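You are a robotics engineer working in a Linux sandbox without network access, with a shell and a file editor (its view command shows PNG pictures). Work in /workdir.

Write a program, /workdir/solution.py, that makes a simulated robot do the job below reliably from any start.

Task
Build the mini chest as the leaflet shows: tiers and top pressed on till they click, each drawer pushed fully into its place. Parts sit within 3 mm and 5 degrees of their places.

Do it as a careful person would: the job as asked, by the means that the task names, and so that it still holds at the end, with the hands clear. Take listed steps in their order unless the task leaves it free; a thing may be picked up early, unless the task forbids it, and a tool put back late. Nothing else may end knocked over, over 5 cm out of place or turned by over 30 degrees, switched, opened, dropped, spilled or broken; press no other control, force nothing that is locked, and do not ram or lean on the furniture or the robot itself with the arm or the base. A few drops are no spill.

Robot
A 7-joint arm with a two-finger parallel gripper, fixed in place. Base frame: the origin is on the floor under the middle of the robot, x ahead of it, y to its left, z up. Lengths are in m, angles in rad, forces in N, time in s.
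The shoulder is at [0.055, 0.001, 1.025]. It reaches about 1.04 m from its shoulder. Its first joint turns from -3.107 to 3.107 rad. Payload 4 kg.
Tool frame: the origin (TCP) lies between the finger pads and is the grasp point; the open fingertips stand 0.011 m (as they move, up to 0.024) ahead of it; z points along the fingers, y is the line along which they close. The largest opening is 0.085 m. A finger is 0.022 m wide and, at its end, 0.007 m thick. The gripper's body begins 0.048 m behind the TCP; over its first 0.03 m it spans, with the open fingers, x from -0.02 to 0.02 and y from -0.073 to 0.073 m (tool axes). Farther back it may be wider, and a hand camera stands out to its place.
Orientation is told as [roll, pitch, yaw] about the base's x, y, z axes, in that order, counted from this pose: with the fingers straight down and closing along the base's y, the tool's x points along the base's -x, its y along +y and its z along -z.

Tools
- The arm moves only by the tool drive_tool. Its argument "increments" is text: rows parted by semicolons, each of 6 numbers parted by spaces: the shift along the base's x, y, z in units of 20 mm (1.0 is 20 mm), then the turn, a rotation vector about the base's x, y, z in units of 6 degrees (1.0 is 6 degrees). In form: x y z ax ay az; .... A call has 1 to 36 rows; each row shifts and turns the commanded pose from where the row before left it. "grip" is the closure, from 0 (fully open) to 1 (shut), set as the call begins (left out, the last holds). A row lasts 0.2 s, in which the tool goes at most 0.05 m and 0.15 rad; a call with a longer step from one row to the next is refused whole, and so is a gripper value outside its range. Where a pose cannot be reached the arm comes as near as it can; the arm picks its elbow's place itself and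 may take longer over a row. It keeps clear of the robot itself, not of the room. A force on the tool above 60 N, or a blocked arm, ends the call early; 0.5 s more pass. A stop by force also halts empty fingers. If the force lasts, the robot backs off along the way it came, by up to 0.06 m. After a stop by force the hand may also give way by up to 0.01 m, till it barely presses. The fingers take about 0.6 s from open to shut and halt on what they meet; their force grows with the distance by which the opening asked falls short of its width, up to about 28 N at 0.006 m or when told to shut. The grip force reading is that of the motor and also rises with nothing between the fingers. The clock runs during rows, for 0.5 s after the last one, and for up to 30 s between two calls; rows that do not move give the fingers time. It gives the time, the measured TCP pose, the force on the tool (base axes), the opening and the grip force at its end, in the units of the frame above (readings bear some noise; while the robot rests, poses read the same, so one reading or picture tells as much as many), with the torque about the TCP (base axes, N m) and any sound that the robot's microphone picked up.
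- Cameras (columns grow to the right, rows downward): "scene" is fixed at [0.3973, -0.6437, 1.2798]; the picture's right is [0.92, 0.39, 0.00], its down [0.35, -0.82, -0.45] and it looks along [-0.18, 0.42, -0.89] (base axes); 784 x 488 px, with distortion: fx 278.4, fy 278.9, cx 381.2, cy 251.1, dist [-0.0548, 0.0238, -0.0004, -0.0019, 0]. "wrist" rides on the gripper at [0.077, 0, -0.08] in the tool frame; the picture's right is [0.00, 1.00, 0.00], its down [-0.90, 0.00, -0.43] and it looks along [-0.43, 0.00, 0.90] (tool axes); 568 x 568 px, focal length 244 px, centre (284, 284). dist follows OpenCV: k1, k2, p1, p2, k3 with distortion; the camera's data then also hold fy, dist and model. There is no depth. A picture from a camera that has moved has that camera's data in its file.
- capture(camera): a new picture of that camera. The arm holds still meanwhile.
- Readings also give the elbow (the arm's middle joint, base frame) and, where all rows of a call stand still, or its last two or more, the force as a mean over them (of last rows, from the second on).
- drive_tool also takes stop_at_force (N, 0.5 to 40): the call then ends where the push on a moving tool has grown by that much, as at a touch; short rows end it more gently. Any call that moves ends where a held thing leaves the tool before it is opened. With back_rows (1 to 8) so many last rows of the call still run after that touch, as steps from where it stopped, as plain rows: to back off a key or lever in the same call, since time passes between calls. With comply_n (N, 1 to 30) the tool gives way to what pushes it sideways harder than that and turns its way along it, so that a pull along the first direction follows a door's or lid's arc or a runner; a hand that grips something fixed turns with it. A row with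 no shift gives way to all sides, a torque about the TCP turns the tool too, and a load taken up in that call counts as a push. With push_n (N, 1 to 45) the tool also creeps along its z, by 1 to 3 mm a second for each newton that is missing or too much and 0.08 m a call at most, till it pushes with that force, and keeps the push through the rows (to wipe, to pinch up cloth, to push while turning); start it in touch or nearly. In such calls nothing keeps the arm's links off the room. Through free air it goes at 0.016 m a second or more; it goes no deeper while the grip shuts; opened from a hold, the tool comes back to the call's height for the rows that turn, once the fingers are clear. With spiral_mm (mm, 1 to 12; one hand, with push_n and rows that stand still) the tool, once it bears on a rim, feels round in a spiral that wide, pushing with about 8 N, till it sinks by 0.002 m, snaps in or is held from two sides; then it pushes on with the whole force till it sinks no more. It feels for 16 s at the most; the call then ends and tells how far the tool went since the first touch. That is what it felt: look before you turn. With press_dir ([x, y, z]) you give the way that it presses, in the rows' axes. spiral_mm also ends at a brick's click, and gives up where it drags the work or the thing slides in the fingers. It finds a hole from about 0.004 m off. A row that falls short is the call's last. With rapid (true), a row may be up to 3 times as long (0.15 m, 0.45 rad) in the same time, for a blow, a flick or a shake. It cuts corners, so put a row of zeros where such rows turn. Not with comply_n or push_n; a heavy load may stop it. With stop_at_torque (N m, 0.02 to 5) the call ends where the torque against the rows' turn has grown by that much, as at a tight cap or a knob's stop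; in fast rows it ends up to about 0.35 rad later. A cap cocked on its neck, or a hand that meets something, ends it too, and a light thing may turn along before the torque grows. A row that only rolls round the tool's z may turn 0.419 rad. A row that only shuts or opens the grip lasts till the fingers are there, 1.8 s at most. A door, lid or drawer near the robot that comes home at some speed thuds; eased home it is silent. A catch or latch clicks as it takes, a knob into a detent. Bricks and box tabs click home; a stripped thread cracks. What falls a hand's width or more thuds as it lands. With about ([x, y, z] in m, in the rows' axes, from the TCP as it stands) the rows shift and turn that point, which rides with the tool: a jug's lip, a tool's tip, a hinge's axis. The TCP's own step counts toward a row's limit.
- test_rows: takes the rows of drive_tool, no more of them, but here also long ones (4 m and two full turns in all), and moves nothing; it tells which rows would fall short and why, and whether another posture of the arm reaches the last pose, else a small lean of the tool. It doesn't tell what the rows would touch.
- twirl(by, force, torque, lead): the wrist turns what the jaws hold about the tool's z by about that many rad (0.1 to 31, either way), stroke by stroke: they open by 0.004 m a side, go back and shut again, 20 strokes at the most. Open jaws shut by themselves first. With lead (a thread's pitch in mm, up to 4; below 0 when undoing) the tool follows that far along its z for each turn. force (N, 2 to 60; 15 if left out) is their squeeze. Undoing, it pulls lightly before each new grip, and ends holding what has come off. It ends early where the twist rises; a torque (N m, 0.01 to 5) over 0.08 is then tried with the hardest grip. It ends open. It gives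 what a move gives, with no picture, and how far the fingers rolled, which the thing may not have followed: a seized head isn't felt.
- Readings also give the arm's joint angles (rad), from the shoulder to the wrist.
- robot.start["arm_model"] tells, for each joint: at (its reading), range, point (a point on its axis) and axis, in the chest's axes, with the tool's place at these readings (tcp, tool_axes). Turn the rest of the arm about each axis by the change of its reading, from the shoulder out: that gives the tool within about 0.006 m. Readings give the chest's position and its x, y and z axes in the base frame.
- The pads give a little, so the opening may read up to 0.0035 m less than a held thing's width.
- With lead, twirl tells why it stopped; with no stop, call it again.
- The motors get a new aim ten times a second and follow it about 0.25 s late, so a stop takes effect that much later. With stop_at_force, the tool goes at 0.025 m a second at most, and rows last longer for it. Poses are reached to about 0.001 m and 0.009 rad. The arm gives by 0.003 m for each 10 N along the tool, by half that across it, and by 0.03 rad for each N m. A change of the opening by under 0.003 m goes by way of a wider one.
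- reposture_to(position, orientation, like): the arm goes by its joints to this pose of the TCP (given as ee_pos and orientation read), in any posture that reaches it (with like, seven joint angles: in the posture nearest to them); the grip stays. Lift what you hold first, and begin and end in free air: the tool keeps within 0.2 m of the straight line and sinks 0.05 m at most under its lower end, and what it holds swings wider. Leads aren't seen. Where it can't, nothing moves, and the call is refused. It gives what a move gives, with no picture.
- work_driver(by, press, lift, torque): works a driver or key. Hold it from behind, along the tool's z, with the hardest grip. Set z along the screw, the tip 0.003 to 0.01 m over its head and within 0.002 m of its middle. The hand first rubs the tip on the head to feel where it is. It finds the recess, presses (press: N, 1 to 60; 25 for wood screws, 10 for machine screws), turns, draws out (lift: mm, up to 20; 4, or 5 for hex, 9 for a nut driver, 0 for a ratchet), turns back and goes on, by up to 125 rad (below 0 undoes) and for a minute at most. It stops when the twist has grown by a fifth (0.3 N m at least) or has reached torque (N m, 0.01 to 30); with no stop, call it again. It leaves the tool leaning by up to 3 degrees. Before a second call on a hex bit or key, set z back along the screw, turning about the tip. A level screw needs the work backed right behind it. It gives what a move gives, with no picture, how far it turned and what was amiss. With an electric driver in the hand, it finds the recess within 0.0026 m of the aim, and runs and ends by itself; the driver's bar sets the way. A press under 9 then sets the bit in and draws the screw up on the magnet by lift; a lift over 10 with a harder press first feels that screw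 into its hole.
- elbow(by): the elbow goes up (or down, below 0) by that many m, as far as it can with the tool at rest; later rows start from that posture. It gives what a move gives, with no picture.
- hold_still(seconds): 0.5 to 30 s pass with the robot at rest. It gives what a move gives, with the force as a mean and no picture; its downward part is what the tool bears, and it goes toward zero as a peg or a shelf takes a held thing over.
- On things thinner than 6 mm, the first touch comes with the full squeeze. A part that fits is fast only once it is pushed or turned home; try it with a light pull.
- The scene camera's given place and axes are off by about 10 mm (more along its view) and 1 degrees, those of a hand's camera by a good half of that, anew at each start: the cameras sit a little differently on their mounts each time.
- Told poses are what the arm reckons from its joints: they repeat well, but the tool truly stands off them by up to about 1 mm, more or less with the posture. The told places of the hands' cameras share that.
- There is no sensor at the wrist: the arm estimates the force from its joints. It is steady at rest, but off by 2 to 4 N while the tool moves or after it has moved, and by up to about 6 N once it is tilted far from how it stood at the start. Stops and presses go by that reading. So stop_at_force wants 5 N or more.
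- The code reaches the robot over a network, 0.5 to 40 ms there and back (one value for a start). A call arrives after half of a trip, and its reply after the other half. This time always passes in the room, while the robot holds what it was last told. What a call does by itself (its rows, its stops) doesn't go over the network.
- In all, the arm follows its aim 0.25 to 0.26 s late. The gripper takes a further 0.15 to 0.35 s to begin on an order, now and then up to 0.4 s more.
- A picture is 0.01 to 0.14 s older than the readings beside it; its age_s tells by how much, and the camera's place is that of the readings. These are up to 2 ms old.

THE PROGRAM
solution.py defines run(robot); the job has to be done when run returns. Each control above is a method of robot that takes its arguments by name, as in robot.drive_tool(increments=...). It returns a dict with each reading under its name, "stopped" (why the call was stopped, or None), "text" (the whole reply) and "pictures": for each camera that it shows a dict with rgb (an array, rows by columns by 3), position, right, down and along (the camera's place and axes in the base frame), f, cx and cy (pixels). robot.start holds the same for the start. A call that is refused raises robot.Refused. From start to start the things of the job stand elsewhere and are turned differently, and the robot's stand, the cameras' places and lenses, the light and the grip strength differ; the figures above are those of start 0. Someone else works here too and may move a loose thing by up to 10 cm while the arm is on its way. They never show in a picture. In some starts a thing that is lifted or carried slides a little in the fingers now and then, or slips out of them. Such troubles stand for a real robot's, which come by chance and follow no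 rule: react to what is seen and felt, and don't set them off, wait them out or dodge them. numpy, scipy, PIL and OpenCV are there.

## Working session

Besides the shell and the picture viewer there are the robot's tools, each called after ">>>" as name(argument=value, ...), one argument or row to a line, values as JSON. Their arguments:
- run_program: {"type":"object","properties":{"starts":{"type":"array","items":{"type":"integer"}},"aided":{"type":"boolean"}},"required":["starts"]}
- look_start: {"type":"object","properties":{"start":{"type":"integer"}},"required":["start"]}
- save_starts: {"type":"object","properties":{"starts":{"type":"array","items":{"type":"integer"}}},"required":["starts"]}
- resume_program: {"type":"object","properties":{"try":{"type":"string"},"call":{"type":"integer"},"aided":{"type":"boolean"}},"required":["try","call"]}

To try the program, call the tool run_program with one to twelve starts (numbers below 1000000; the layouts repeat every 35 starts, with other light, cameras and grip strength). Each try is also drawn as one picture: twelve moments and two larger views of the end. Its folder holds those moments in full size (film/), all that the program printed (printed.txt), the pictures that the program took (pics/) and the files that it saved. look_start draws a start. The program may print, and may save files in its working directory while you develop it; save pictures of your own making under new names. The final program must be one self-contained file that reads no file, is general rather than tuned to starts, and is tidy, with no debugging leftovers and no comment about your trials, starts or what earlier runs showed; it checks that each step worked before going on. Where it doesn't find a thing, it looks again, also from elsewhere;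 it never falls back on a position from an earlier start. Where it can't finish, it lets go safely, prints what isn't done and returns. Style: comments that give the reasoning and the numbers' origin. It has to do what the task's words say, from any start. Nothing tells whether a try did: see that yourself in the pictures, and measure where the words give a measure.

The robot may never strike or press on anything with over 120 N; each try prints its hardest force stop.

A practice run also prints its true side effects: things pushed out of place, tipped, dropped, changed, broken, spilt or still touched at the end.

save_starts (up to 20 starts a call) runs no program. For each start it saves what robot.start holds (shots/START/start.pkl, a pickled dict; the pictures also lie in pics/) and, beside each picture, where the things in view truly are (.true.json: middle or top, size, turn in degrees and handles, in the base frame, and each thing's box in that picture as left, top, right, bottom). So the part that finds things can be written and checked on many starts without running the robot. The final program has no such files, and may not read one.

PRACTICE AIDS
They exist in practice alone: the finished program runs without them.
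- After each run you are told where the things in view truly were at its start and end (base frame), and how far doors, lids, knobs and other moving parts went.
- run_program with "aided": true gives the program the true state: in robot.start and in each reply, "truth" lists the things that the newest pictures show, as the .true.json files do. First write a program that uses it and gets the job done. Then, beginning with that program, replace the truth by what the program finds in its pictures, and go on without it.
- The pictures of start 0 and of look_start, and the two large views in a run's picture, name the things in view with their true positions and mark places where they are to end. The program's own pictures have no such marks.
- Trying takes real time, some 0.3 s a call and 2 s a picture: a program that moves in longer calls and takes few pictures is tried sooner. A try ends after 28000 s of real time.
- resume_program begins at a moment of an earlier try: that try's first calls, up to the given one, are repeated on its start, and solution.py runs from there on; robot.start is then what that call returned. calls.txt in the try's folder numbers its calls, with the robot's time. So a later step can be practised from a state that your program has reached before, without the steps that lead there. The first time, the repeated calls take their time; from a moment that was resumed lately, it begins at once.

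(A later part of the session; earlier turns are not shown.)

View /workdir/dev/b.jpg

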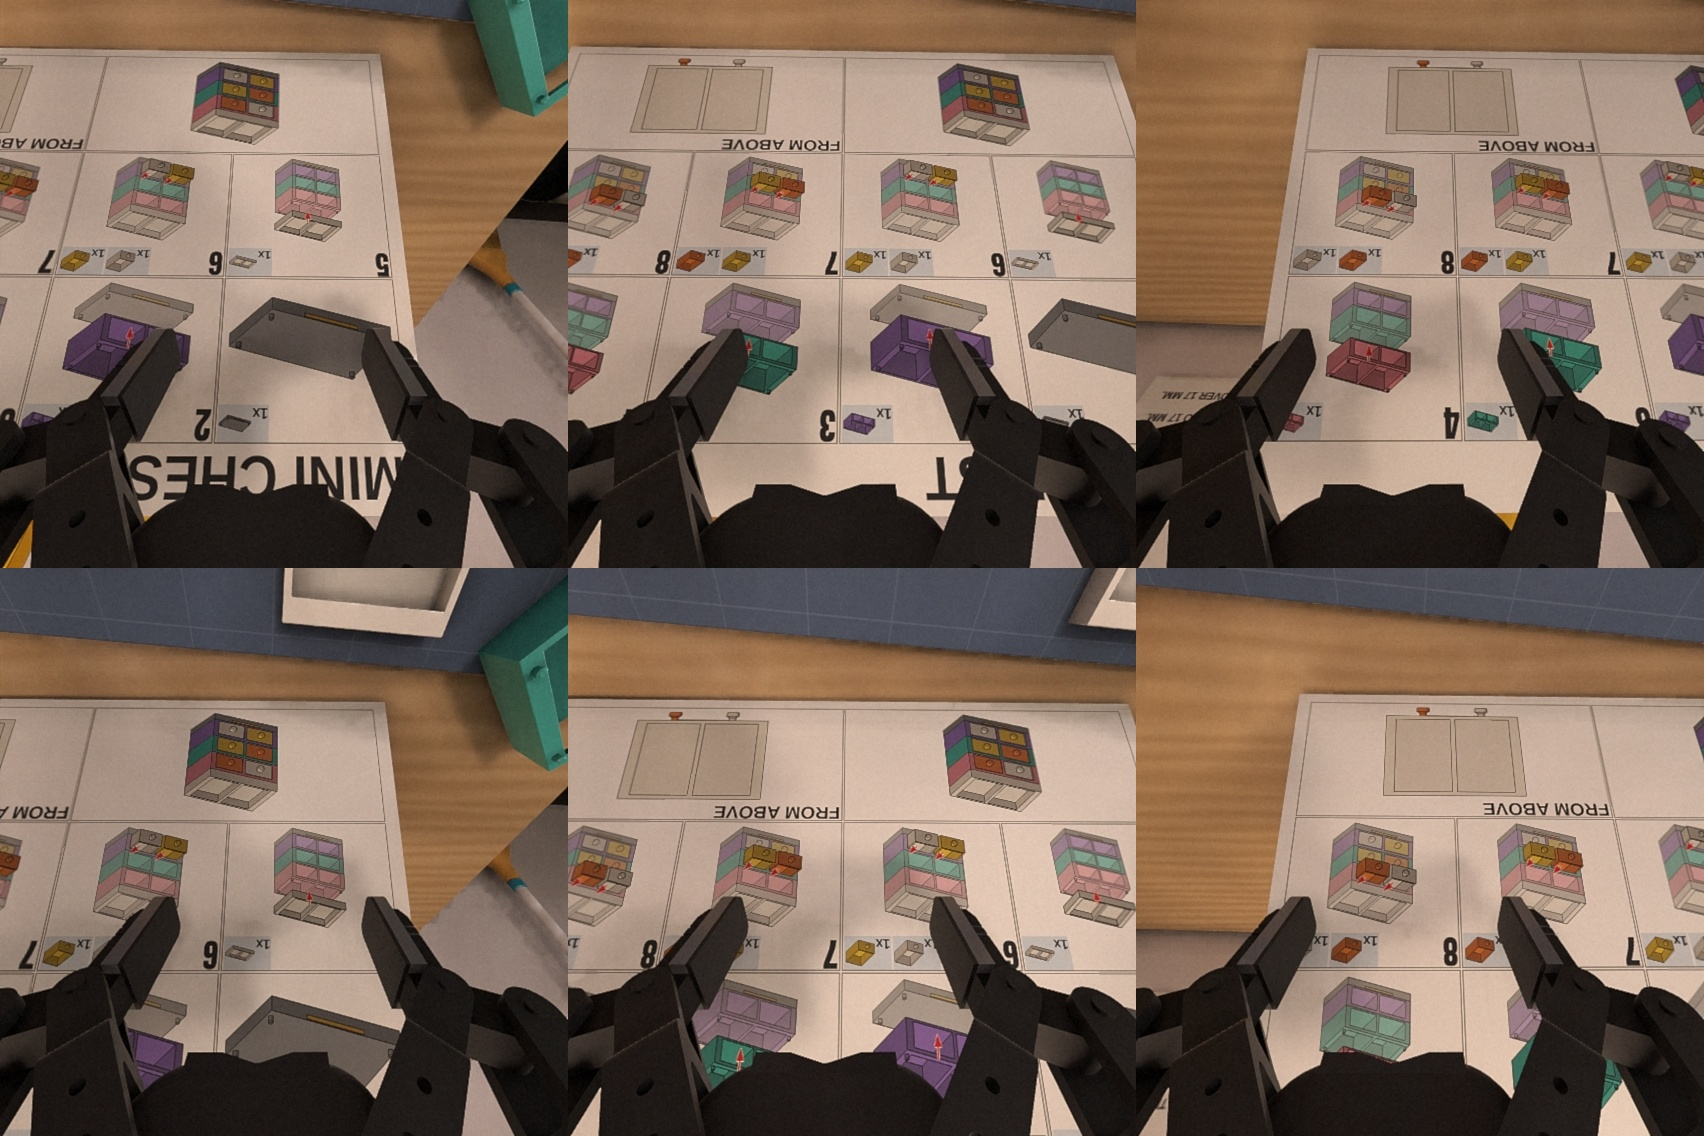

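View /workdir/dev/c.jpg

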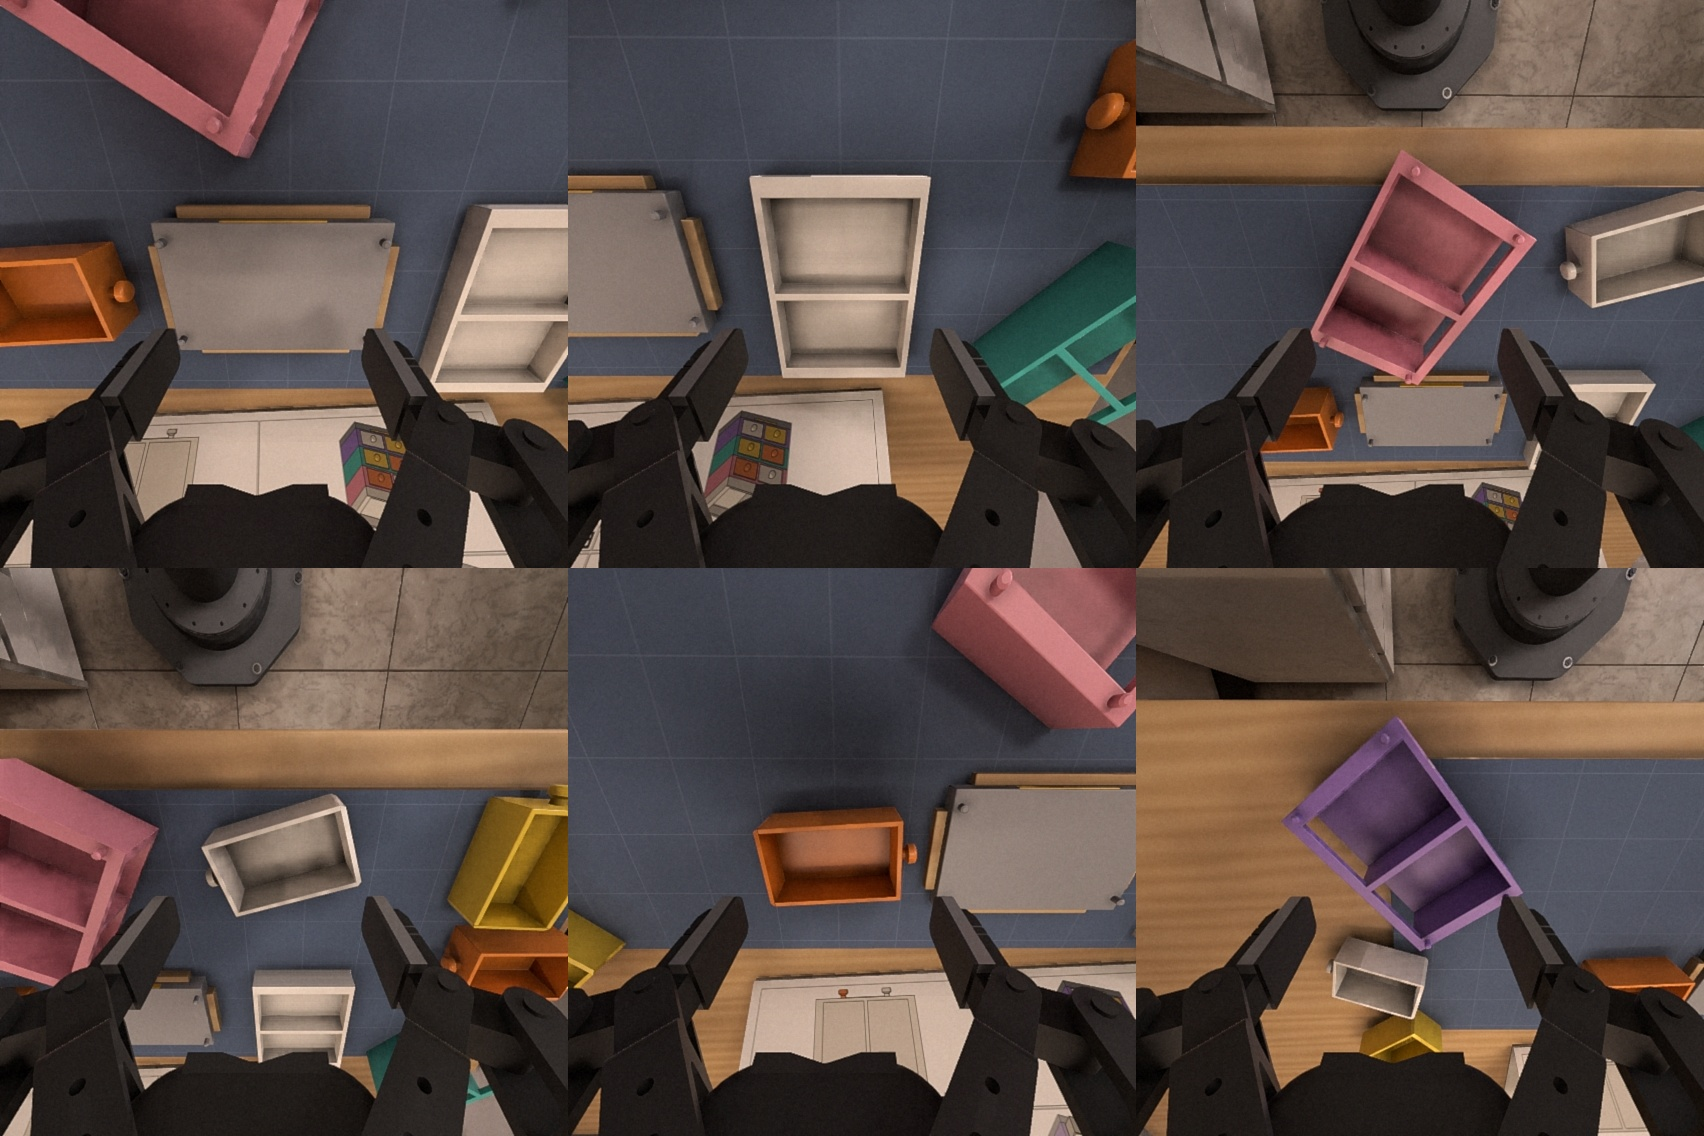

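```bash
cd /workdir; python3 - <<'E'
import pickle,cv2,numpy as np
S=pickle.load(open('runs/004_start1/shots.pkl','rb'))
ims=[s['pic']['rgb'][:,:,::-1] for s in S]
def cr(i,x0,y0,x1,y1,k=4):
    return cv2.resize(ims[i][y0:y1,x0:x1][::-1,::-1],None,fx=k,fy=k,interpolation=cv2.INTER_CUBIC)
a=np.vstack([np.hstack([cr(7,170,130,320,260),cr(6,30,130,230,260)]),np.hstack([cr(7,60,250,360,380),np.zeros((520,200,3),np.uint8)]),cr(2,50,270,400,400)])
cv2.imwrite('dev/a.jpg',cv2.convertScaleAbs(a,alpha=1.25))
E
```

```text
(no output)
```

View /workdir/dev/a.jpg

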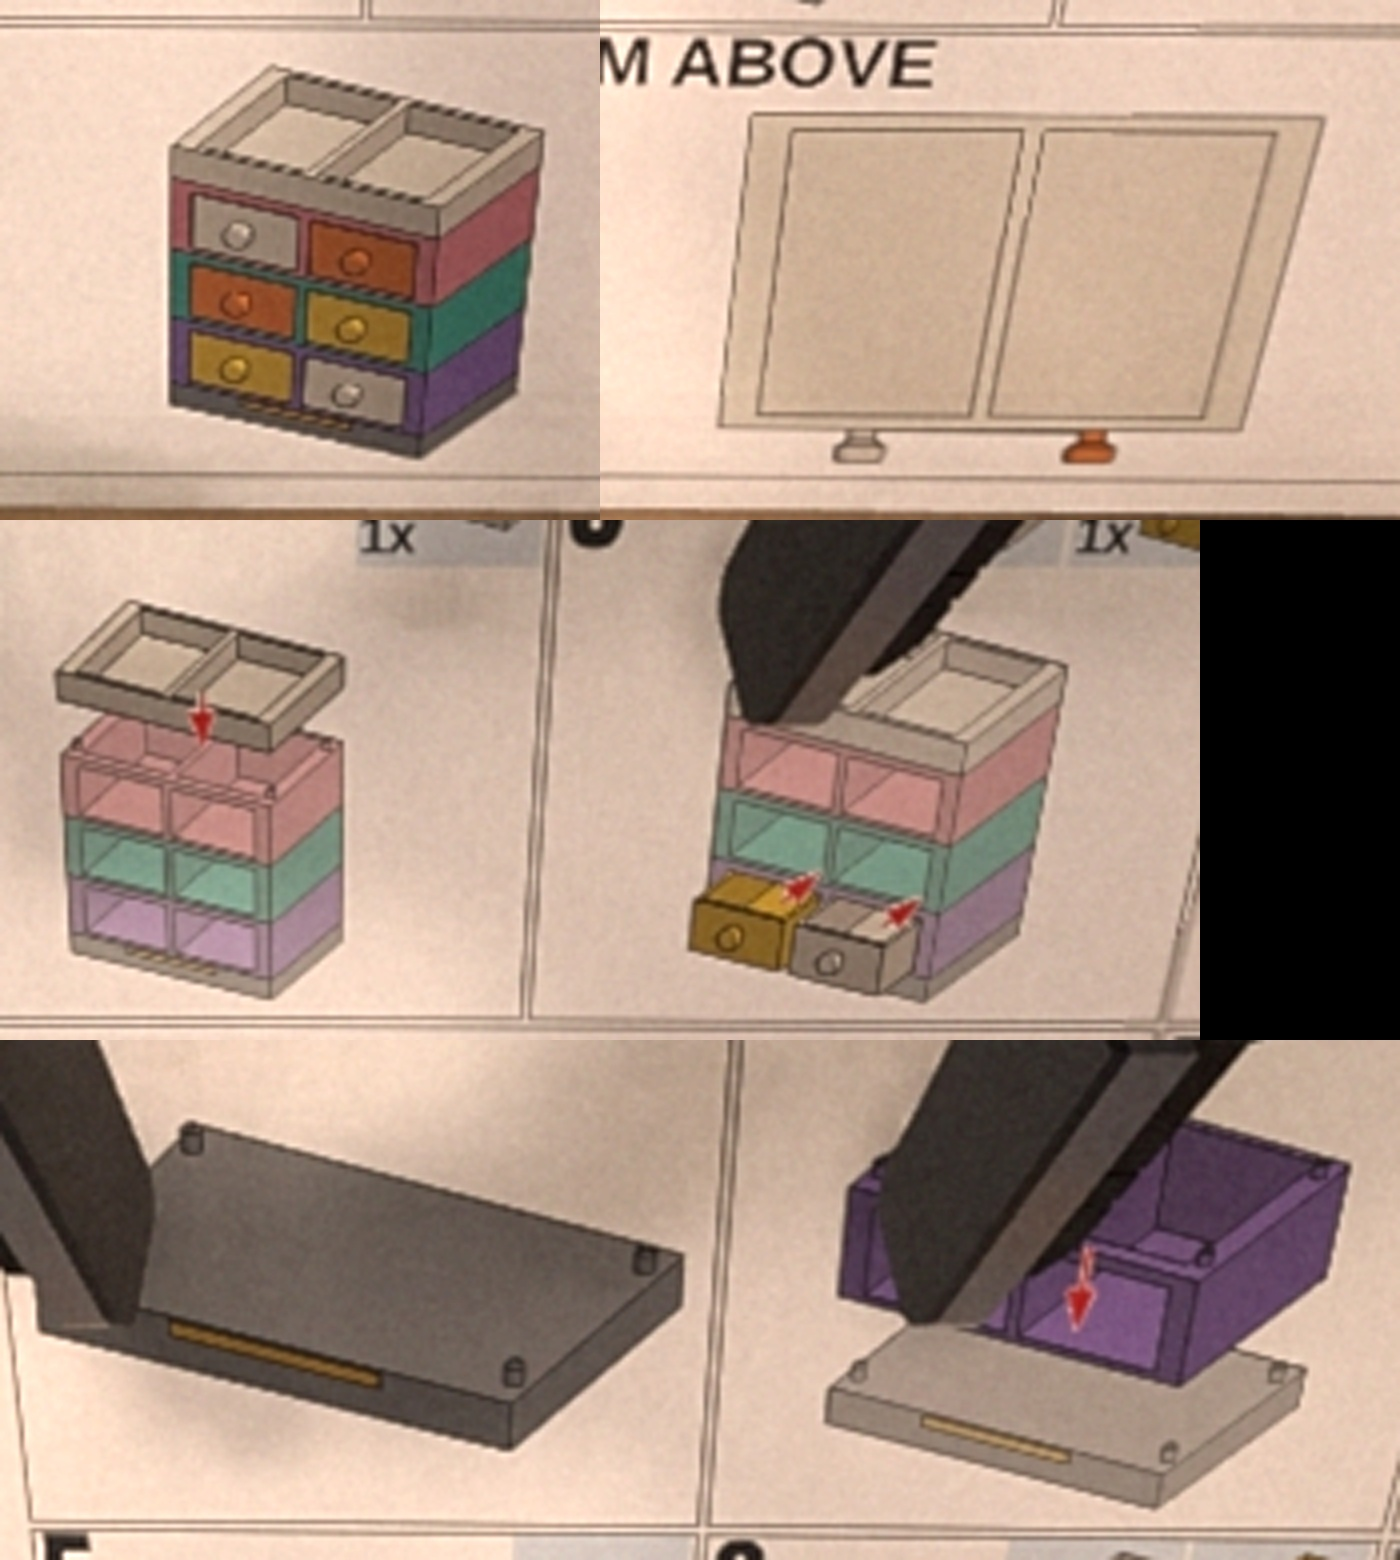

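```bash
cd /workdir; cat > dev/lib0.py <<'E'
import numpy as np, cv2, pickle
from scipy.spatial.transform import Rotation as Rot
R0=np.diag([-1.,1,-1])
def Rof(o): return Rot.from_euler('xyz',o).as_matrix()@R0
def Rz(a): return Rot.from_euler('z',a).as_matrix()
def Ry(a): return Rot.from_euler('y',a).as_matrix()
def Rx(a): return Rot.from_euler('x',a).as_matrix()
CAM=np.array([.077,0,-.08])
D=np.radians
class Arm:
    def __init__(s,robot):
        s.r=robot; s.last=robot.start
        s.p=np.array(s.last['ee_pos']); s.R=Rof(s.last['orientation']); s.shots=[]
    def meas(s): return np.array(s.last['ee_pos']),Rof(s.last['orientation'])
    def rows(s,p,R,step=.04,rstep=.14):
        d=np.array(p,float)-s.p; rv=Rot.from_matrix(R@s.R.T).as_rotvec()
        n=max(1,int(np.ceil(max(np.linalg.norm(d)/step,np.linalg.norm(rv)/rstep))))
        return [' '.join('%.5f'%v for v in np.r_[d/n/.02,rv/n/np.radians(6)])]*n
    def go(s,p,R=None,step=.04,rstep=.14,hold=1,q=False,**k):
        p=np.array(p,float); R=s.R if R is None else R
        rows=s.rows(p,R,step,rstep)+['0 0 0 0 0 0']*hold
        while rows:
            s.last=s.r.drive_tool(increments=';'.join(rows[:36]),**k); rows=rows[36:]
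        pm,Rm=s.meas()
        s.p,s.R=p,R
        if s.last['stopped']: s.p,s.R=pm,Rm
        if not q: print('go',np.round(p,4),'err',np.round((pm-p)*1000,1),np.round(np.degrees(Rot.from_matrix(Rm@R.T).as_rotvec()),2),s.last['stopped'],s.last['ft_force'],s.last['joint angles'],s.last['finger_gap'],s.last.get('sound',''))
        return s.last
    def snap(s,tag='',cam='wrist'):
        r=s.r.capture(camera=cam)
        s.shots.append(dict(tag=tag,pic=r['pictures'][cam],truth=r.get('truth'),ee=s.last['ee_pos'],o=s.last['orientation'],gap=s.last['finger_gap']))
        return r
    def save(s): pickle.dump(s.shots,open('shots.pkl','wb'))
E
cat dev/lib0.py > solution.py; cat >> solution.py <<'E'
def run(robot):
    a=Arm(robot)
    h=D(-45)
    c=np.array([0.456,-0.406,0.74])
    a.go(c+[0,0,.14],Rz(h)@R0)
    print(a.last['text'])
    for i in range(3): a.go(a.p)
    for i in range(4): a.go(a.p+[.0004,0,0])
    for i in range(3): a.go(a.p+[-.0004,0,0])
    for i in range(3): a.go(a.p+[0,0,-.0004])
    print(robot.test_rows(increments='0 0 0 0 0 -3;0 0 0 0 0 -3;0 0 0 0 0 -3;0 0 0 0 0 -3;0 0 0 0 0 -3'))
    print(robot.test_rows(increments='5 -5 0 0 0 0;5 -5 0 0 0 0'))
    print(robot.test_rows(increments='0 0 0 0 0 30'))
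    for g in (0.3,0.6,0.8,1,0):
        a.go(a.p,grip=g,hold=4); a.snap('grip')
    for k in range(0,9):
        a.go(c+[0,0,.10],Rz(h+D(45*k))@R0); 
        if k%2==0: a.snap('plinth')
    for k in range(7,-1,-1):
        a.go(c+[0,0,.10],Rz(h+D(45*k))@R0,q=k>1)
    a.go(c+[-.03,.03,.10],Rz(h)@Ry(D(-30))@R0); a.snap('plinth')
    # pink tier from several sides
    c=np.array([0.332,-0.307,0.76]); y=D(104)
    a.go(c+[0,0,.12],Rz(h)@R0)
    for yy,t,back,up in [(14,0,0,.07),(104,0,0,.07),(194,0,0,.06),(194,-25,.05,.055),(194,-40,.07,.06),(240,-20,.03,.06)]:
        a.go(c+[0,0,.12],Rz(D(yy))@R0,q=True)
        a.go(c+Rz(D(yy))@[-back,0,up],Rz(D(yy))@Ry(D(t))@R0); a.snap('pink')
        a.go(c+[0,0,.12],Rz(D(yy))@R0,q=True)
    a.go(c+[0,0,.12],Rz(D(120))@R0,q=True)
    c=np.array([0.427,-0.183,0.75])
    for yy,t,back,up in [(62,0,0,.05),(62,-30,.05,.05),(152,0,0,.05),(152,-20,.03,.05),(242,0,0,.05)]:
        a.go(c+[0,0,.12],Rz(D(yy))@R0,q=True)
        a.go(c+Rz(D(yy))@[-back,0,up],Rz(D(yy))@Ry(D(t))@R0); a.snap('white')
        a.go(c+[0,0,.12],Rz(D(yy))@R0,q=True)
    c=np.array([0.58,-0.304,0.74])
    for yy,t,back,up in [(225,0,0,.07),(135,0,0,.07),(45,0,0,.06),(45,-25,.03,.06)]:
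        a.go(c+[0,0,.12],Rz(D(yy))@R0,q=True)
        a.go(c+Rz(D(yy))@[-back,0,up],Rz(D(yy))@Ry(D(t))@R0); a.snap('top')
        a.go(c+[0,0,.12],Rz(D(yy))@R0,q=True)
    a.save()
E
```

```text
(no output)
```

>>> run_program(
  starts=[1],
  aided=true,
)

```text
start 1: the program ran to its end; ended at 133 s after 113 calls; force stops 0; side effects: none; picture: runs/005_start1/film.png
truly, at the start (base frame, m): little yellow drawer middle [0.259, -0.747, 0.744], turned -5.0 degrees; little white drawer middle [0.427, -0.183, 0.744], turned -28.0 degrees; little orange drawer middle [0.629, -0.12, 0.744], turned -45.0 degrees; little yellow drawer middle [0.544, -0.067, 0.744], turned -138.0 degrees; little white drawer middle [0.163, -0.677, 0.741], turned -56.0 degrees; little orange drawer middle [0.359, -0.502, 0.744], turned 139.0 degrees; purple drawer tier middle [0.087, -0.547, 0.752], turned -7.0 degrees; teal drawer tier middle [0.727, -0.227, 0.752], turned 95.0 degrees; pink drawer tier middle [0.332, -0.307, 0.752], turned 104.0 degrees; trinket top middle [0.58, -0.304, 0.738], turned -45.0 degrees; blue project board middle [0.414, -0.364, 0.729], turned -135.0 degrees; drawer plinth middle [0.456, -0.406, 0.739], turned -135.0 degrees; mini chest leaflet middle [0.612, -0.577, 0.853], turned -131.0 degrees
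truly, at the end (base frame, m): little yellow drawer middle [0.259, -0.747, 0.744], turned -5.0 degrees; little white drawer middle [0.427, -0.183, 0.744], turned -28.0 degrees; little orange drawer middle [0.629, -0.12, 0.744], turned -45.0 degrees; little yellow drawer middle [0.544, -0.067, 0.744], turned -138.0 degrees; little white drawer middle [0.163, -0.677, 0.741], turned -56.0 degrees; little orange drawer middle [0.359, -0.502, 0.744], turned 139.0 degrees; purple drawer tier middle [0.087, -0.547, 0.752], turned -7.0 degrees; teal drawer tier middle [0.727, -0.227, 0.752], turned 95.0 degrees; pink drawer tier middle [0.332, -0.307, 0.752], turned 104.0 degrees; trinket top middle [0.58, -0.304, 0.738], turned -45.0 degrees; drawer plinth middle [0.456, -0.406, 0.739], turned -135.0 degrees; blue project board middle [0.414, -0.364, 0.729], turned -135.0 degrees; mini chest leaflet middle [0.612, -0.577, 0.853], turned -131.0 degrees
13 -0.01] None [0.0, 0.6, -2.5] [-0.918, 0.559, -0.152, 2.091, -1.183, -0.075, -1.915] 0.0848 
go [ 0.332 -0.307  0.88 ] err [-0.3  0.1 -0.7] [-0.16  0.   -0.09] None [-0.1, -0.7, -0.3] [-0.237, 0.56, 0.887, 1.906, -0.538, 0.932, -2.546] 0.0848 
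go [ 0.332 -0.307  0.83 ] err [-0.2 -0.1 -0.3] [ 0.08  0.14 -0.08] None [-0.7, -0.7, 0.1] [-0.457, 0.581, 0.559, 1.951, -0.447, 0.735, -1.618] 0.0848 
go [ 0.332 -0.307  0.83 ] err [-0.6  0.  -1. ] [ 0.22  0.06 -0.01] None [-0.2, 0.1, -0.6] [-0.728, 0.541, 0.173, 1.939, -0.143, 0.677, -0.337] 0.0848 
go [ 0.332 -0.307  0.82 ] err [ 0.  -0.1 -0.8] [-0.17  0.19  0.01] None [-0.9, 0.3, -1.2] [-0.965, 0.569, -0.168, 1.941, 0.155, 0.644, 0.944] 0.0848 
go [ 0.3805 -0.2949  0.815 ] err [-0.4 -0.2  0.1] [-0.1  -0.04 -0.05] None [-0.6, -1.7, -0.1] [-0.56, 0.792, -0.042, 1.576, 0.368, 1.126, 0.55] 0.0848 
go [ 0.3999 -0.2901  0.82  ] err [-0.  -0.  -0.2] [-0.04 -0.2  -0.03] None [-0.2, -0.1, 0.7] [-0.428, 0.969, 0.005, 1.314, 0.41, 1.445, 0.497] 0.0848 
go [ 0.347 -0.281  0.82 ] err [-0.6  0.3 -0.6] [-0.1   0.06 -0.09] None [-0.6, -0.5, -0.9] [-0.492, 0.569, 0.024, 2.032, 0.595, 0.634, 1.058] 0.0848 
go [ 0.427 -0.183  0.8  ] err [-0.2  0.   0.1] [ 0.    0.   -0.06] None [0.0, -1.0, -0.8] [-0.258, 0.607, 0.293, 1.969, -0.295, 0.606, -1.314] 0.0848 
go [ 0.4035 -0.2271  0.8   ] err [ 0.1 -0.1  0.1] [0.07 0.08 0.05] None [-0.5, 0.2, -2.7] [-0.984, 0.75, -0.079, 1.829, -0.553, 0.881, -0.712] 0.0848 
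go [ 0.427 -0.183  0.8  ] err [-0.3 -0.5  0.2] [-0.21 -0.02  0.01] None [-0.9, 0.0, -1.1] [-0.508, 0.6, -0.061, 1.96, 0.07, 0.581, -0.089] 0.0848 
go [ 0.4535 -0.1971  0.8   ] err [-0.5 -0.2  0.2] [ 0.09 -0.05 -0.03] None [-0.1, -0.5, 1.2] [-0.52, 0.848, -0.082, 1.47, 0.054, 1.176, -0.063] 0.0848 
go [ 0.427 -0.183  0.8  ] err [-0.2  0.2 -0.3] [-0.15  0.21  0.2 ] None [-0.4, 0.4, -1.1] [-0.75, 0.649, -0.414, 1.948, 0.428, 0.634, 1.148] 0.0848 
go [ 0.58  -0.304  0.81 ] err [ 0.  -0.4  0.6] [-0.28  0.12  0.13] None [-0.3, 0.1, -1.1] [-0.7, 0.949, -0.363, 1.189, 0.342, 1.061, 1.098] 0.0848 
go [ 0.58  -0.304  0.81 ] err [ 0.4 -0.3  0.2] [0.08 0.08 0.1 ] None [-0.1, -1.0, -1.4] [-0.539, 0.916, -0.014, 1.194, 0.012, 1.033, -0.26] 0.0848 
go [ 0.58  -0.304  0.8  ] err [-0.2  0.1 -0.4] [ 0.08 -0.08  0.09] None [-0.9, 0.5, -0.9] [-0.358, 0.941, 0.36, 1.22, -0.339, 1.038, -1.602] 0.0848 
go [ 0.5588 -0.3252  0.8   ] err [ 0.2 -0.4  0. ] [-0.01 -0.14 -0.13] None [-0.7, 0.6, -1.9] [-0.761, 0.927, 0.079, 1.321, -0.609, 0.997, -1.185] 0.0848
```

```bash
cd /workdir; d=$(ls -d runs/* | tail -1); echo $d; head -50 $d/printed.txt | cut -c1-900
```

```text
runs/005_start1
go [ 0.456 -0.406  0.88 ] err [-0.3 -0.3 -0.6] [0.12 0.12 0.08] None [0.0, -0.1, -1.7] [-0.436, 0.831, 0.717, 1.307, -0.545, 1.204, -2.742] 0.0853 
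time: 2.1
ee_pos: [0.4557, -0.4063, 0.8794]
orientation: [0.0, 0.003, -0.784]
ft_force: [0.0, -0.1, -1.7]
torque: [-0.15, 0.17, 0.0]
finger_gap: 0.0853
grasp_force: 0.0
joint angles: [-0.436, 0.831, 0.717, 1.307, -0.545, 1.204, -2.742]
elbow: [0.3411, -0.139, 1.306]
joints allow a turn about the tool's z of: [0.524, -6.283]
chest position: [0.0, 0.0001, 1.0249]
chest axes: [[1.0, -0.0001, 0.0], [0.0001, 1.0, 0.0], [0.0, 0.0, 1.0]]
go [ 0.456 -0.406  0.88 ] err [-0.4 -0.1 -0.7] [0.04 0.2  0.19] None [-0.3, 0.1, -0.9] [-0.435, 0.829, 0.717, 1.309, -0.545, 1.203, -2.74] 0.0853 
go [ 0.456 -0.406  0.88 ] err [-0.4 -0.1 -0.7] [0.04 0.2  0.19] None [-0.3, -0.1, -1.1] [-0.436, 0.829, 0.717, 1.309, -0.545, 1.203, -2.74] 0.0853 
go [ 0.456 -0.406  0.88 ] err [-0.4 -0.1 -0.7] [0.04 0.2  0.19] None [-0.3, -0.3, -1.2] [-0.436, 0.829, 0.717, 1.309, -0.545, 1.203, -2.74] 0.0853 
go [ 0.4564 -0.406   0.88  ] err [-0.8 -0.1 -0.7] [0.04 0.2  0.19] None [0.0, 0.1, -0.9] [-0.436, 0.829, 0.717, 1.309, -0.545, 1.203, -2.74] 0.0853 
go [ 0.4568 -0.406   0.88  ] err [-0.5 -0.6 -0.8] [0.04 0.2  0.19] None [-0.9, 0.4, 0.5] [-0.436, 0.831, 0.716, 1.304, -0.545, 1.204, -2.742] 0.0853 
go [ 0.4572 -0.406   0.88  ] err [-0.2  0.2 -0.6] [0.04 0.2  0.19] None [-0.5, -0.3, -0.3] [-0.435, 0.831, 0.717, 1.306, -0.545, 1.204, -2.744] 0.0853 
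go [ 0.4576 -0.406   0.88  ] err [-0.6  0.2 -0.5] [-0.    0.16  0.19] None [-0.9, -0.6, -0.3] [-0.435, 0.831, 0.716, 1.306, -0.545, 1.204, -2.744] 0.0853 
go [ 0.4572 -0.406   0.88  ] err [-0.2  0.2 -0.6] [0.04 0.2  0.19] None [-0.6, -0.3, -0.2] [-0.435, 0.831, 0.716, 1.306, -0.545, 1.204, -2.744] 0.0853 
go [ 0.4568 -0.406   0.88  ] err [ 0.2  0.2 -0.6] [0.04 0.2  0.19] None [-0.4, -0.4, -0.7] [-0.435, 0.831, 0.716, 1.306, -0.545, 1.204, -2.744] 0.0853 
go [ 0.4564 -0.406   0.88  ] err [ 0.2 -0.6 -0.5] [0.04 0.2  0.19] None [0.0, 0.0, -1.7] [-0.436, 0.831, 0.716, 1.304, -0.545, 1.204, -2.742] 0.0853 
go [ 0.4564 -0.406   0.8796] err [ 0.2 -0.5 -0.2] [0.04 0.2  0.19] None [-0.2, -0.5, -1.4] [-0.436, 0.831, 0.716, 1.306, -0.545, 1.204, -2.742] 0.0853 
go [ 0.4564 -0.406   0.8792] err [ 0.2 -0.5  0.3] [0.04 0.2  0.19] None [-0.1, -0.6, -1.1] [-0.436, 0.831, 0.716, 1.304, -0.545, 1.204, -2.742] 0.0853 
go [ 0.4564 -0.406   0.8788] err [-0.1 -0.6 -0.6] [0.04 0.2  0.19] None [0.1, -0.7, -1.7] [-0.436, 0.833, 0.716, 1.306, -0.546, 1.203, -2.742] 0.0853 
{'stopped': None, 'text': 'would fall short: row 3, 4, 5 (row 3: joint 7 at its end (1 is at the shoulder); short by 0.002 m and 0.209 rad; another posture of the arm reaches the last pose)', 'would fall short': 'row 3, 4, 5 (row 3: joint 7 at its end (1 is at the shoulder); short by 0.002 m and 0.209 rad; another posture of the arm reaches the last pose)', 'truth': [{'name': 'little yellow drawer', 'centre': [0.259, -0.747, 0.744], 'size': [0.054, 0.096, 0.03], 'yaw': -5.0, 'tilt': 0, 'foot_top_z': [0.729, 0.76]}, {'name': 'little white drawer', 'centre': [0.427, -0.183, 0.744], 'size': [0.054, 0.096, 0.03], 'yaw': -28.0, 'tilt': 0, 'foot_top_z': [0.729, 0.759]}, {'name': 'little orange drawer', 'centre': [0.629, -0.12, 0.744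], 'size': [0.054, 0.096, 0.03], 'yaw': -45.0, 'tilt': 0, 'foot_top_z': [0.729, 0.759]}, {'name': 'little yellow drawer', 'centre': [0.544, -0.067, 0.744], 'size': 
{'stopped': None, 'text': 'would fall short: row 2 (row 2: joint 7 at its end (1 is at the shoulder); short by 0.134 m and 0.0 rad; no clear posture reaches the last pose from here)', 'would fall short': 'row 2 (row 2: joint 7 at its end (1 is at the shoulder); short by 0.134 m and 0.0 rad; no clear posture reaches the last pose from here)', 'truth': [{'name': 'little yellow drawer', 'centre': [0.259, -0.747, 0.744], 'size': [0.054, 0.096, 0.03], 'yaw': -5.0, 'tilt': 0, 'foot_top_z': [0.729, 0.76]}, {'name': 'little white drawer', 'centre': [0.427, -0.183, 0.744], 'size': [0.054, 0.096, 0.03], 'yaw': -28.0, 'tilt': 0, 'foot_top_z': [0.729, 0.759]}, {'name': 'little orange drawer', 'centre': [0.629, -0.12, 0.744], 'size': [0.054, 0.096, 0.03], 'yaw': -45.0, 'tilt': 0, 'foot_top_z': [0.729, 0.759]}, {'name': 'little yellow drawer', 'centre': [0.544, -0.067, 0.744], 'size': [0.054, 0.096, 0
{'stopped': None, 'text': 'every row is in reach', 'every row is in reach': '', 'truth': [{'name': 'little yellow drawer', 'centre': [0.259, -0.747, 0.744], 'size': [0.054, 0.096, 0.03], 'yaw': -5.0, 'tilt': 0, 'foot_top_z': [0.729, 0.76]}, {'name': 'little white drawer', 'centre': [0.427, -0.183, 0.744], 'size': [0.054, 0.096, 0.03], 'yaw': -28.0, 'tilt': 0, 'foot_top_z': [0.729, 0.759]}, {'name': 'little orange drawer', 'centre': [0.629, -0.12, 0.744], 'size': [0.054, 0.096, 0.03], 'yaw': -45.0, 'tilt': 0, 'foot_top_z': [0.729, 0.759]}, {'name': 'little yellow drawer', 'centre': [0.544, -0.067, 0.744], 'size': [0.054, 0.096, 0.03], 'yaw': -138.0, 'tilt': 0, 'foot_top_z': [0.729, 0.759]}, {'name': 'little white drawer', 'centre':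 [0.163, -0.677, 0.741], 'size': [0.054, 0.096, 0.03], 'yaw': -56.0, 'tilt': 9, 'foot_top_z': [0.718, 0.765]}, {'name': 'little orange drawer', 'centre': [0.359
go [ 0.4564 -0.406   0.8788] err [-0.1 -0.6 -0.5] [0.04 0.2  0.19] None [-0.6, -0.8, -1.1] [-0.436, 0.833, 0.716, 1.306, -0.546, 1.203, -2.742] 0.06 
go [ 0.4564 -0.406   0.8788] err [-0.1 -0.6 -0.5] [0.04 0.2  0.19] None [-0.3, -0.7, -1.3] [-0.436, 0.833, 0.716, 1.306, -0.546, 1.203, -2.742] 0.034 
go [ 0.4564 -0.406   0.8788] err [-0.1 -0.6 -0.5] [0.04 0.2  0.19] None [0.0, -0.4, -1.1] [-0.436, 0.833, 0.716, 1.306, -0.546, 1.203, -2.742] 0.0172 
go [ 0.4564 -0.406   0.8788] err [-0.1 -0.6 -0.5] [0.04 0.2  0.19] None [-0.3, -0.8, -1.2] [-0.436, 0.833, 0.716, 1.306, -0.546, 1.203, -2.742] 0.0 
go [ 0.4564 -0.406   0.8788] err [-0.1 -0.6 -0.5] [0.04 0.2  0.19] None [0.0, -0.7, -1.1] [-0.436, 0.833, 0.716, 1.306, -0.546, 1.203, -2.742] 0.0848 
go [ 0.456 -0.406  0.84 ] err [-0.3  0.2 -0.3] [0.04 0.2  0.19] None [-0.2, -1.1, -0.7] [-0.44, 0.878, 0.695, 1.353, -0.578, 1.119, -2.714] 0.0848 
go [ 0.456 -0.406  0.84 ] err [ 0.  -0.7 -0.1] [ 0.   -0.29  0.  ] None [0.2, 0.5, -1.1] [-0.532, 0.836, 0.511, 1.353, -0.435, 1.061, -2.03] 0.0848 
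go [ 0.456 -0.406  0.84 ] err [ 0.  -0.3 -0.4] [-0.08 -0.08 -0.02] None [-0.1, 0.2, -0.9] [-0.639, 0.808, 0.298, 1.349, -0.253, 1.019, -1.374] 0.0848 
go [ 0.456 -0.406  0.84 ] err [-0.3 -0.5  0. ] [-0.11  0.11  0.07] None [0.0, -1.4, -1.2] [-0.742, 0.799, 0.108, 1.339, -0.091, 1.007, -0.703] 0.0848 
go [ 0.456 -0.406  0.84 ] err [-0.4  0.  -0.6] [ 0.16 -0.   -0.13] None [-0.5, 0.1, -1.5] [-0.846, 0.805, -0.084, 1.333, 0.07, 1.007, -0.037] 0.0848 
go [ 0.456 -0.406  0.84 ] err [ 0.2 -0.2  0.2] [-0.23  0.   -0.21] None [0.0, -0.2, -0.5] [-0.956, 0.826, -0.297, 1.33, 0.258, 1.023, 0.613] 0.0848 
go [ 0.456 -0.406  0.84 ] err [-0.1 -0.1  0.2] [-0.08  0.08 -0.1 ] None [-0.4, -0.5, -1.1] [-1.049, 0.859, -0.482, 1.325, 0.417, 1.056, 1.288] 0.0848 
go [ 0.456 -0.406  0.84 ] err [-0.1 -0.2  0. ] [-0.17 -0.11  0.1 ] None [0.1, 0.1, -1.6] [-1.141, 0.911, -0.684, 1.323, 0.593, 1.108, 1.96] 0.0848 
go [ 0.456 -0.406  0.84 ] err [-0.6 -0.4 -0.5] [ 0.    0.   -0.09] None [0.2, -0.5, -1.2] [-1.206, 0.969, -0.845, 1.318, 0.733, 1.173, 2.658] 0.0848 
go [ 0.456 -0.406  0.84 ] err [-0.8 -0.1 -0.3] [-0.4  -0.11 -0.11] None [-0.6, -0.7, -0.2] [-0.532, 0.831, 0.501, 1.36, -0.417, 1.049, -2.044] 0.0848 
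go [ 0.456 -0.406  0.84 ] err [-0.9  0.1 -0.2] [0.   0.   0.02] None [-0.6, -1.0, -0.6] [-0.442, 0.876, 0.695, 1.358, -0.579, 1.115, -2.716] 0.0848 
go [ 0.426 -0.376  0.84 ] err [-0.2 -0.4 -0.4] [-0.08  0.13 -0.01] None [0.0, 0.6, -2.5] [-0.918, 0.559, -0.152, 2.091, -1.183, -0.075, -1.915] 0.0848 
go [ 0.332 -0.307  0.88 ] err [-0.3  0.1 -0.7] [-0.16  0.   -0.09] None [-0.1, -0.7, -0.3] [-0.237, 0.56, 0.887, 1.906, -0.538, 0.932, -2.546] 0.0848 
go [ 0.332 -0.307  0.83 ] err [-0.2 -0.1 -0.3] [ 0.08  0.14 -0.08] None [-0.7, -0.7, 0.1] [-0.457, 0.581, 0.559, 1.951, -0.447, 0.735, -1.618] 0.0848 
go [ 0.332 -0.307  0.83 ] err [-0.6  0.  -1. ] [ 0.22  0.06 -0.01] None [-0.2, 0.1, -0.6] [-0.728, 0.541, 0.173, 1.939, -0.143, 0.677, -0.337] 0.0848 
go [ 0.332 -0.307  0.82 ] err [ 0.  -0.1 -0.8] [-0.17  0.19  0.01] None [-0.9, 0.3, -1.2] [-0.965, 0.569, -0.168, 1.941, 0.155, 0.644, 0.944] 0.0848 
```

```bash
cd /workdir; cat > dev/mont.py <<'E'
import sys,pickle,cv2,numpy as np
def mont(ims,cols,out,k=1.0):
    ims=[cv2.resize(i,None,fx=k,fy=k,interpolation=cv2.INTER_AREA if k<1 else cv2.INTER_CUBIC) for i in ims]
    h=max(i.shape[0] for i in ims); w=max(i.shape[1] for i in ims)
    ims=[cv2.copyMakeBorder(i,0,h-i.shape[0],0,w-i.shape[1],cv2.BORDER_CONSTANT) for i in ims]
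    while len(ims)%cols: ims.append(np.zeros_like(ims[0]))
    cv2.imwrite(out,np.vstack([np.hstack(ims[i:i+cols]) for i in range(0,len(ims),cols)]))
if __name__=='__main__':
    S=pickle.load(open(sys.argv[1]+'/shots.pkl','rb'))
    idx=[int(x) for x in sys.argv[2].split(',')]
    mont([S[i]['pic']['rgb'][:,:,::-1].copy() for i in idx],int(sys.argv[3]),'dev/a.jpg',float(sys.argv[4]) if len(sys.argv)>4 else 1)
E
python3 dev/mont.py runs/005_start1 3,10,13,14,15,18 3
```

```text
(no output)
```

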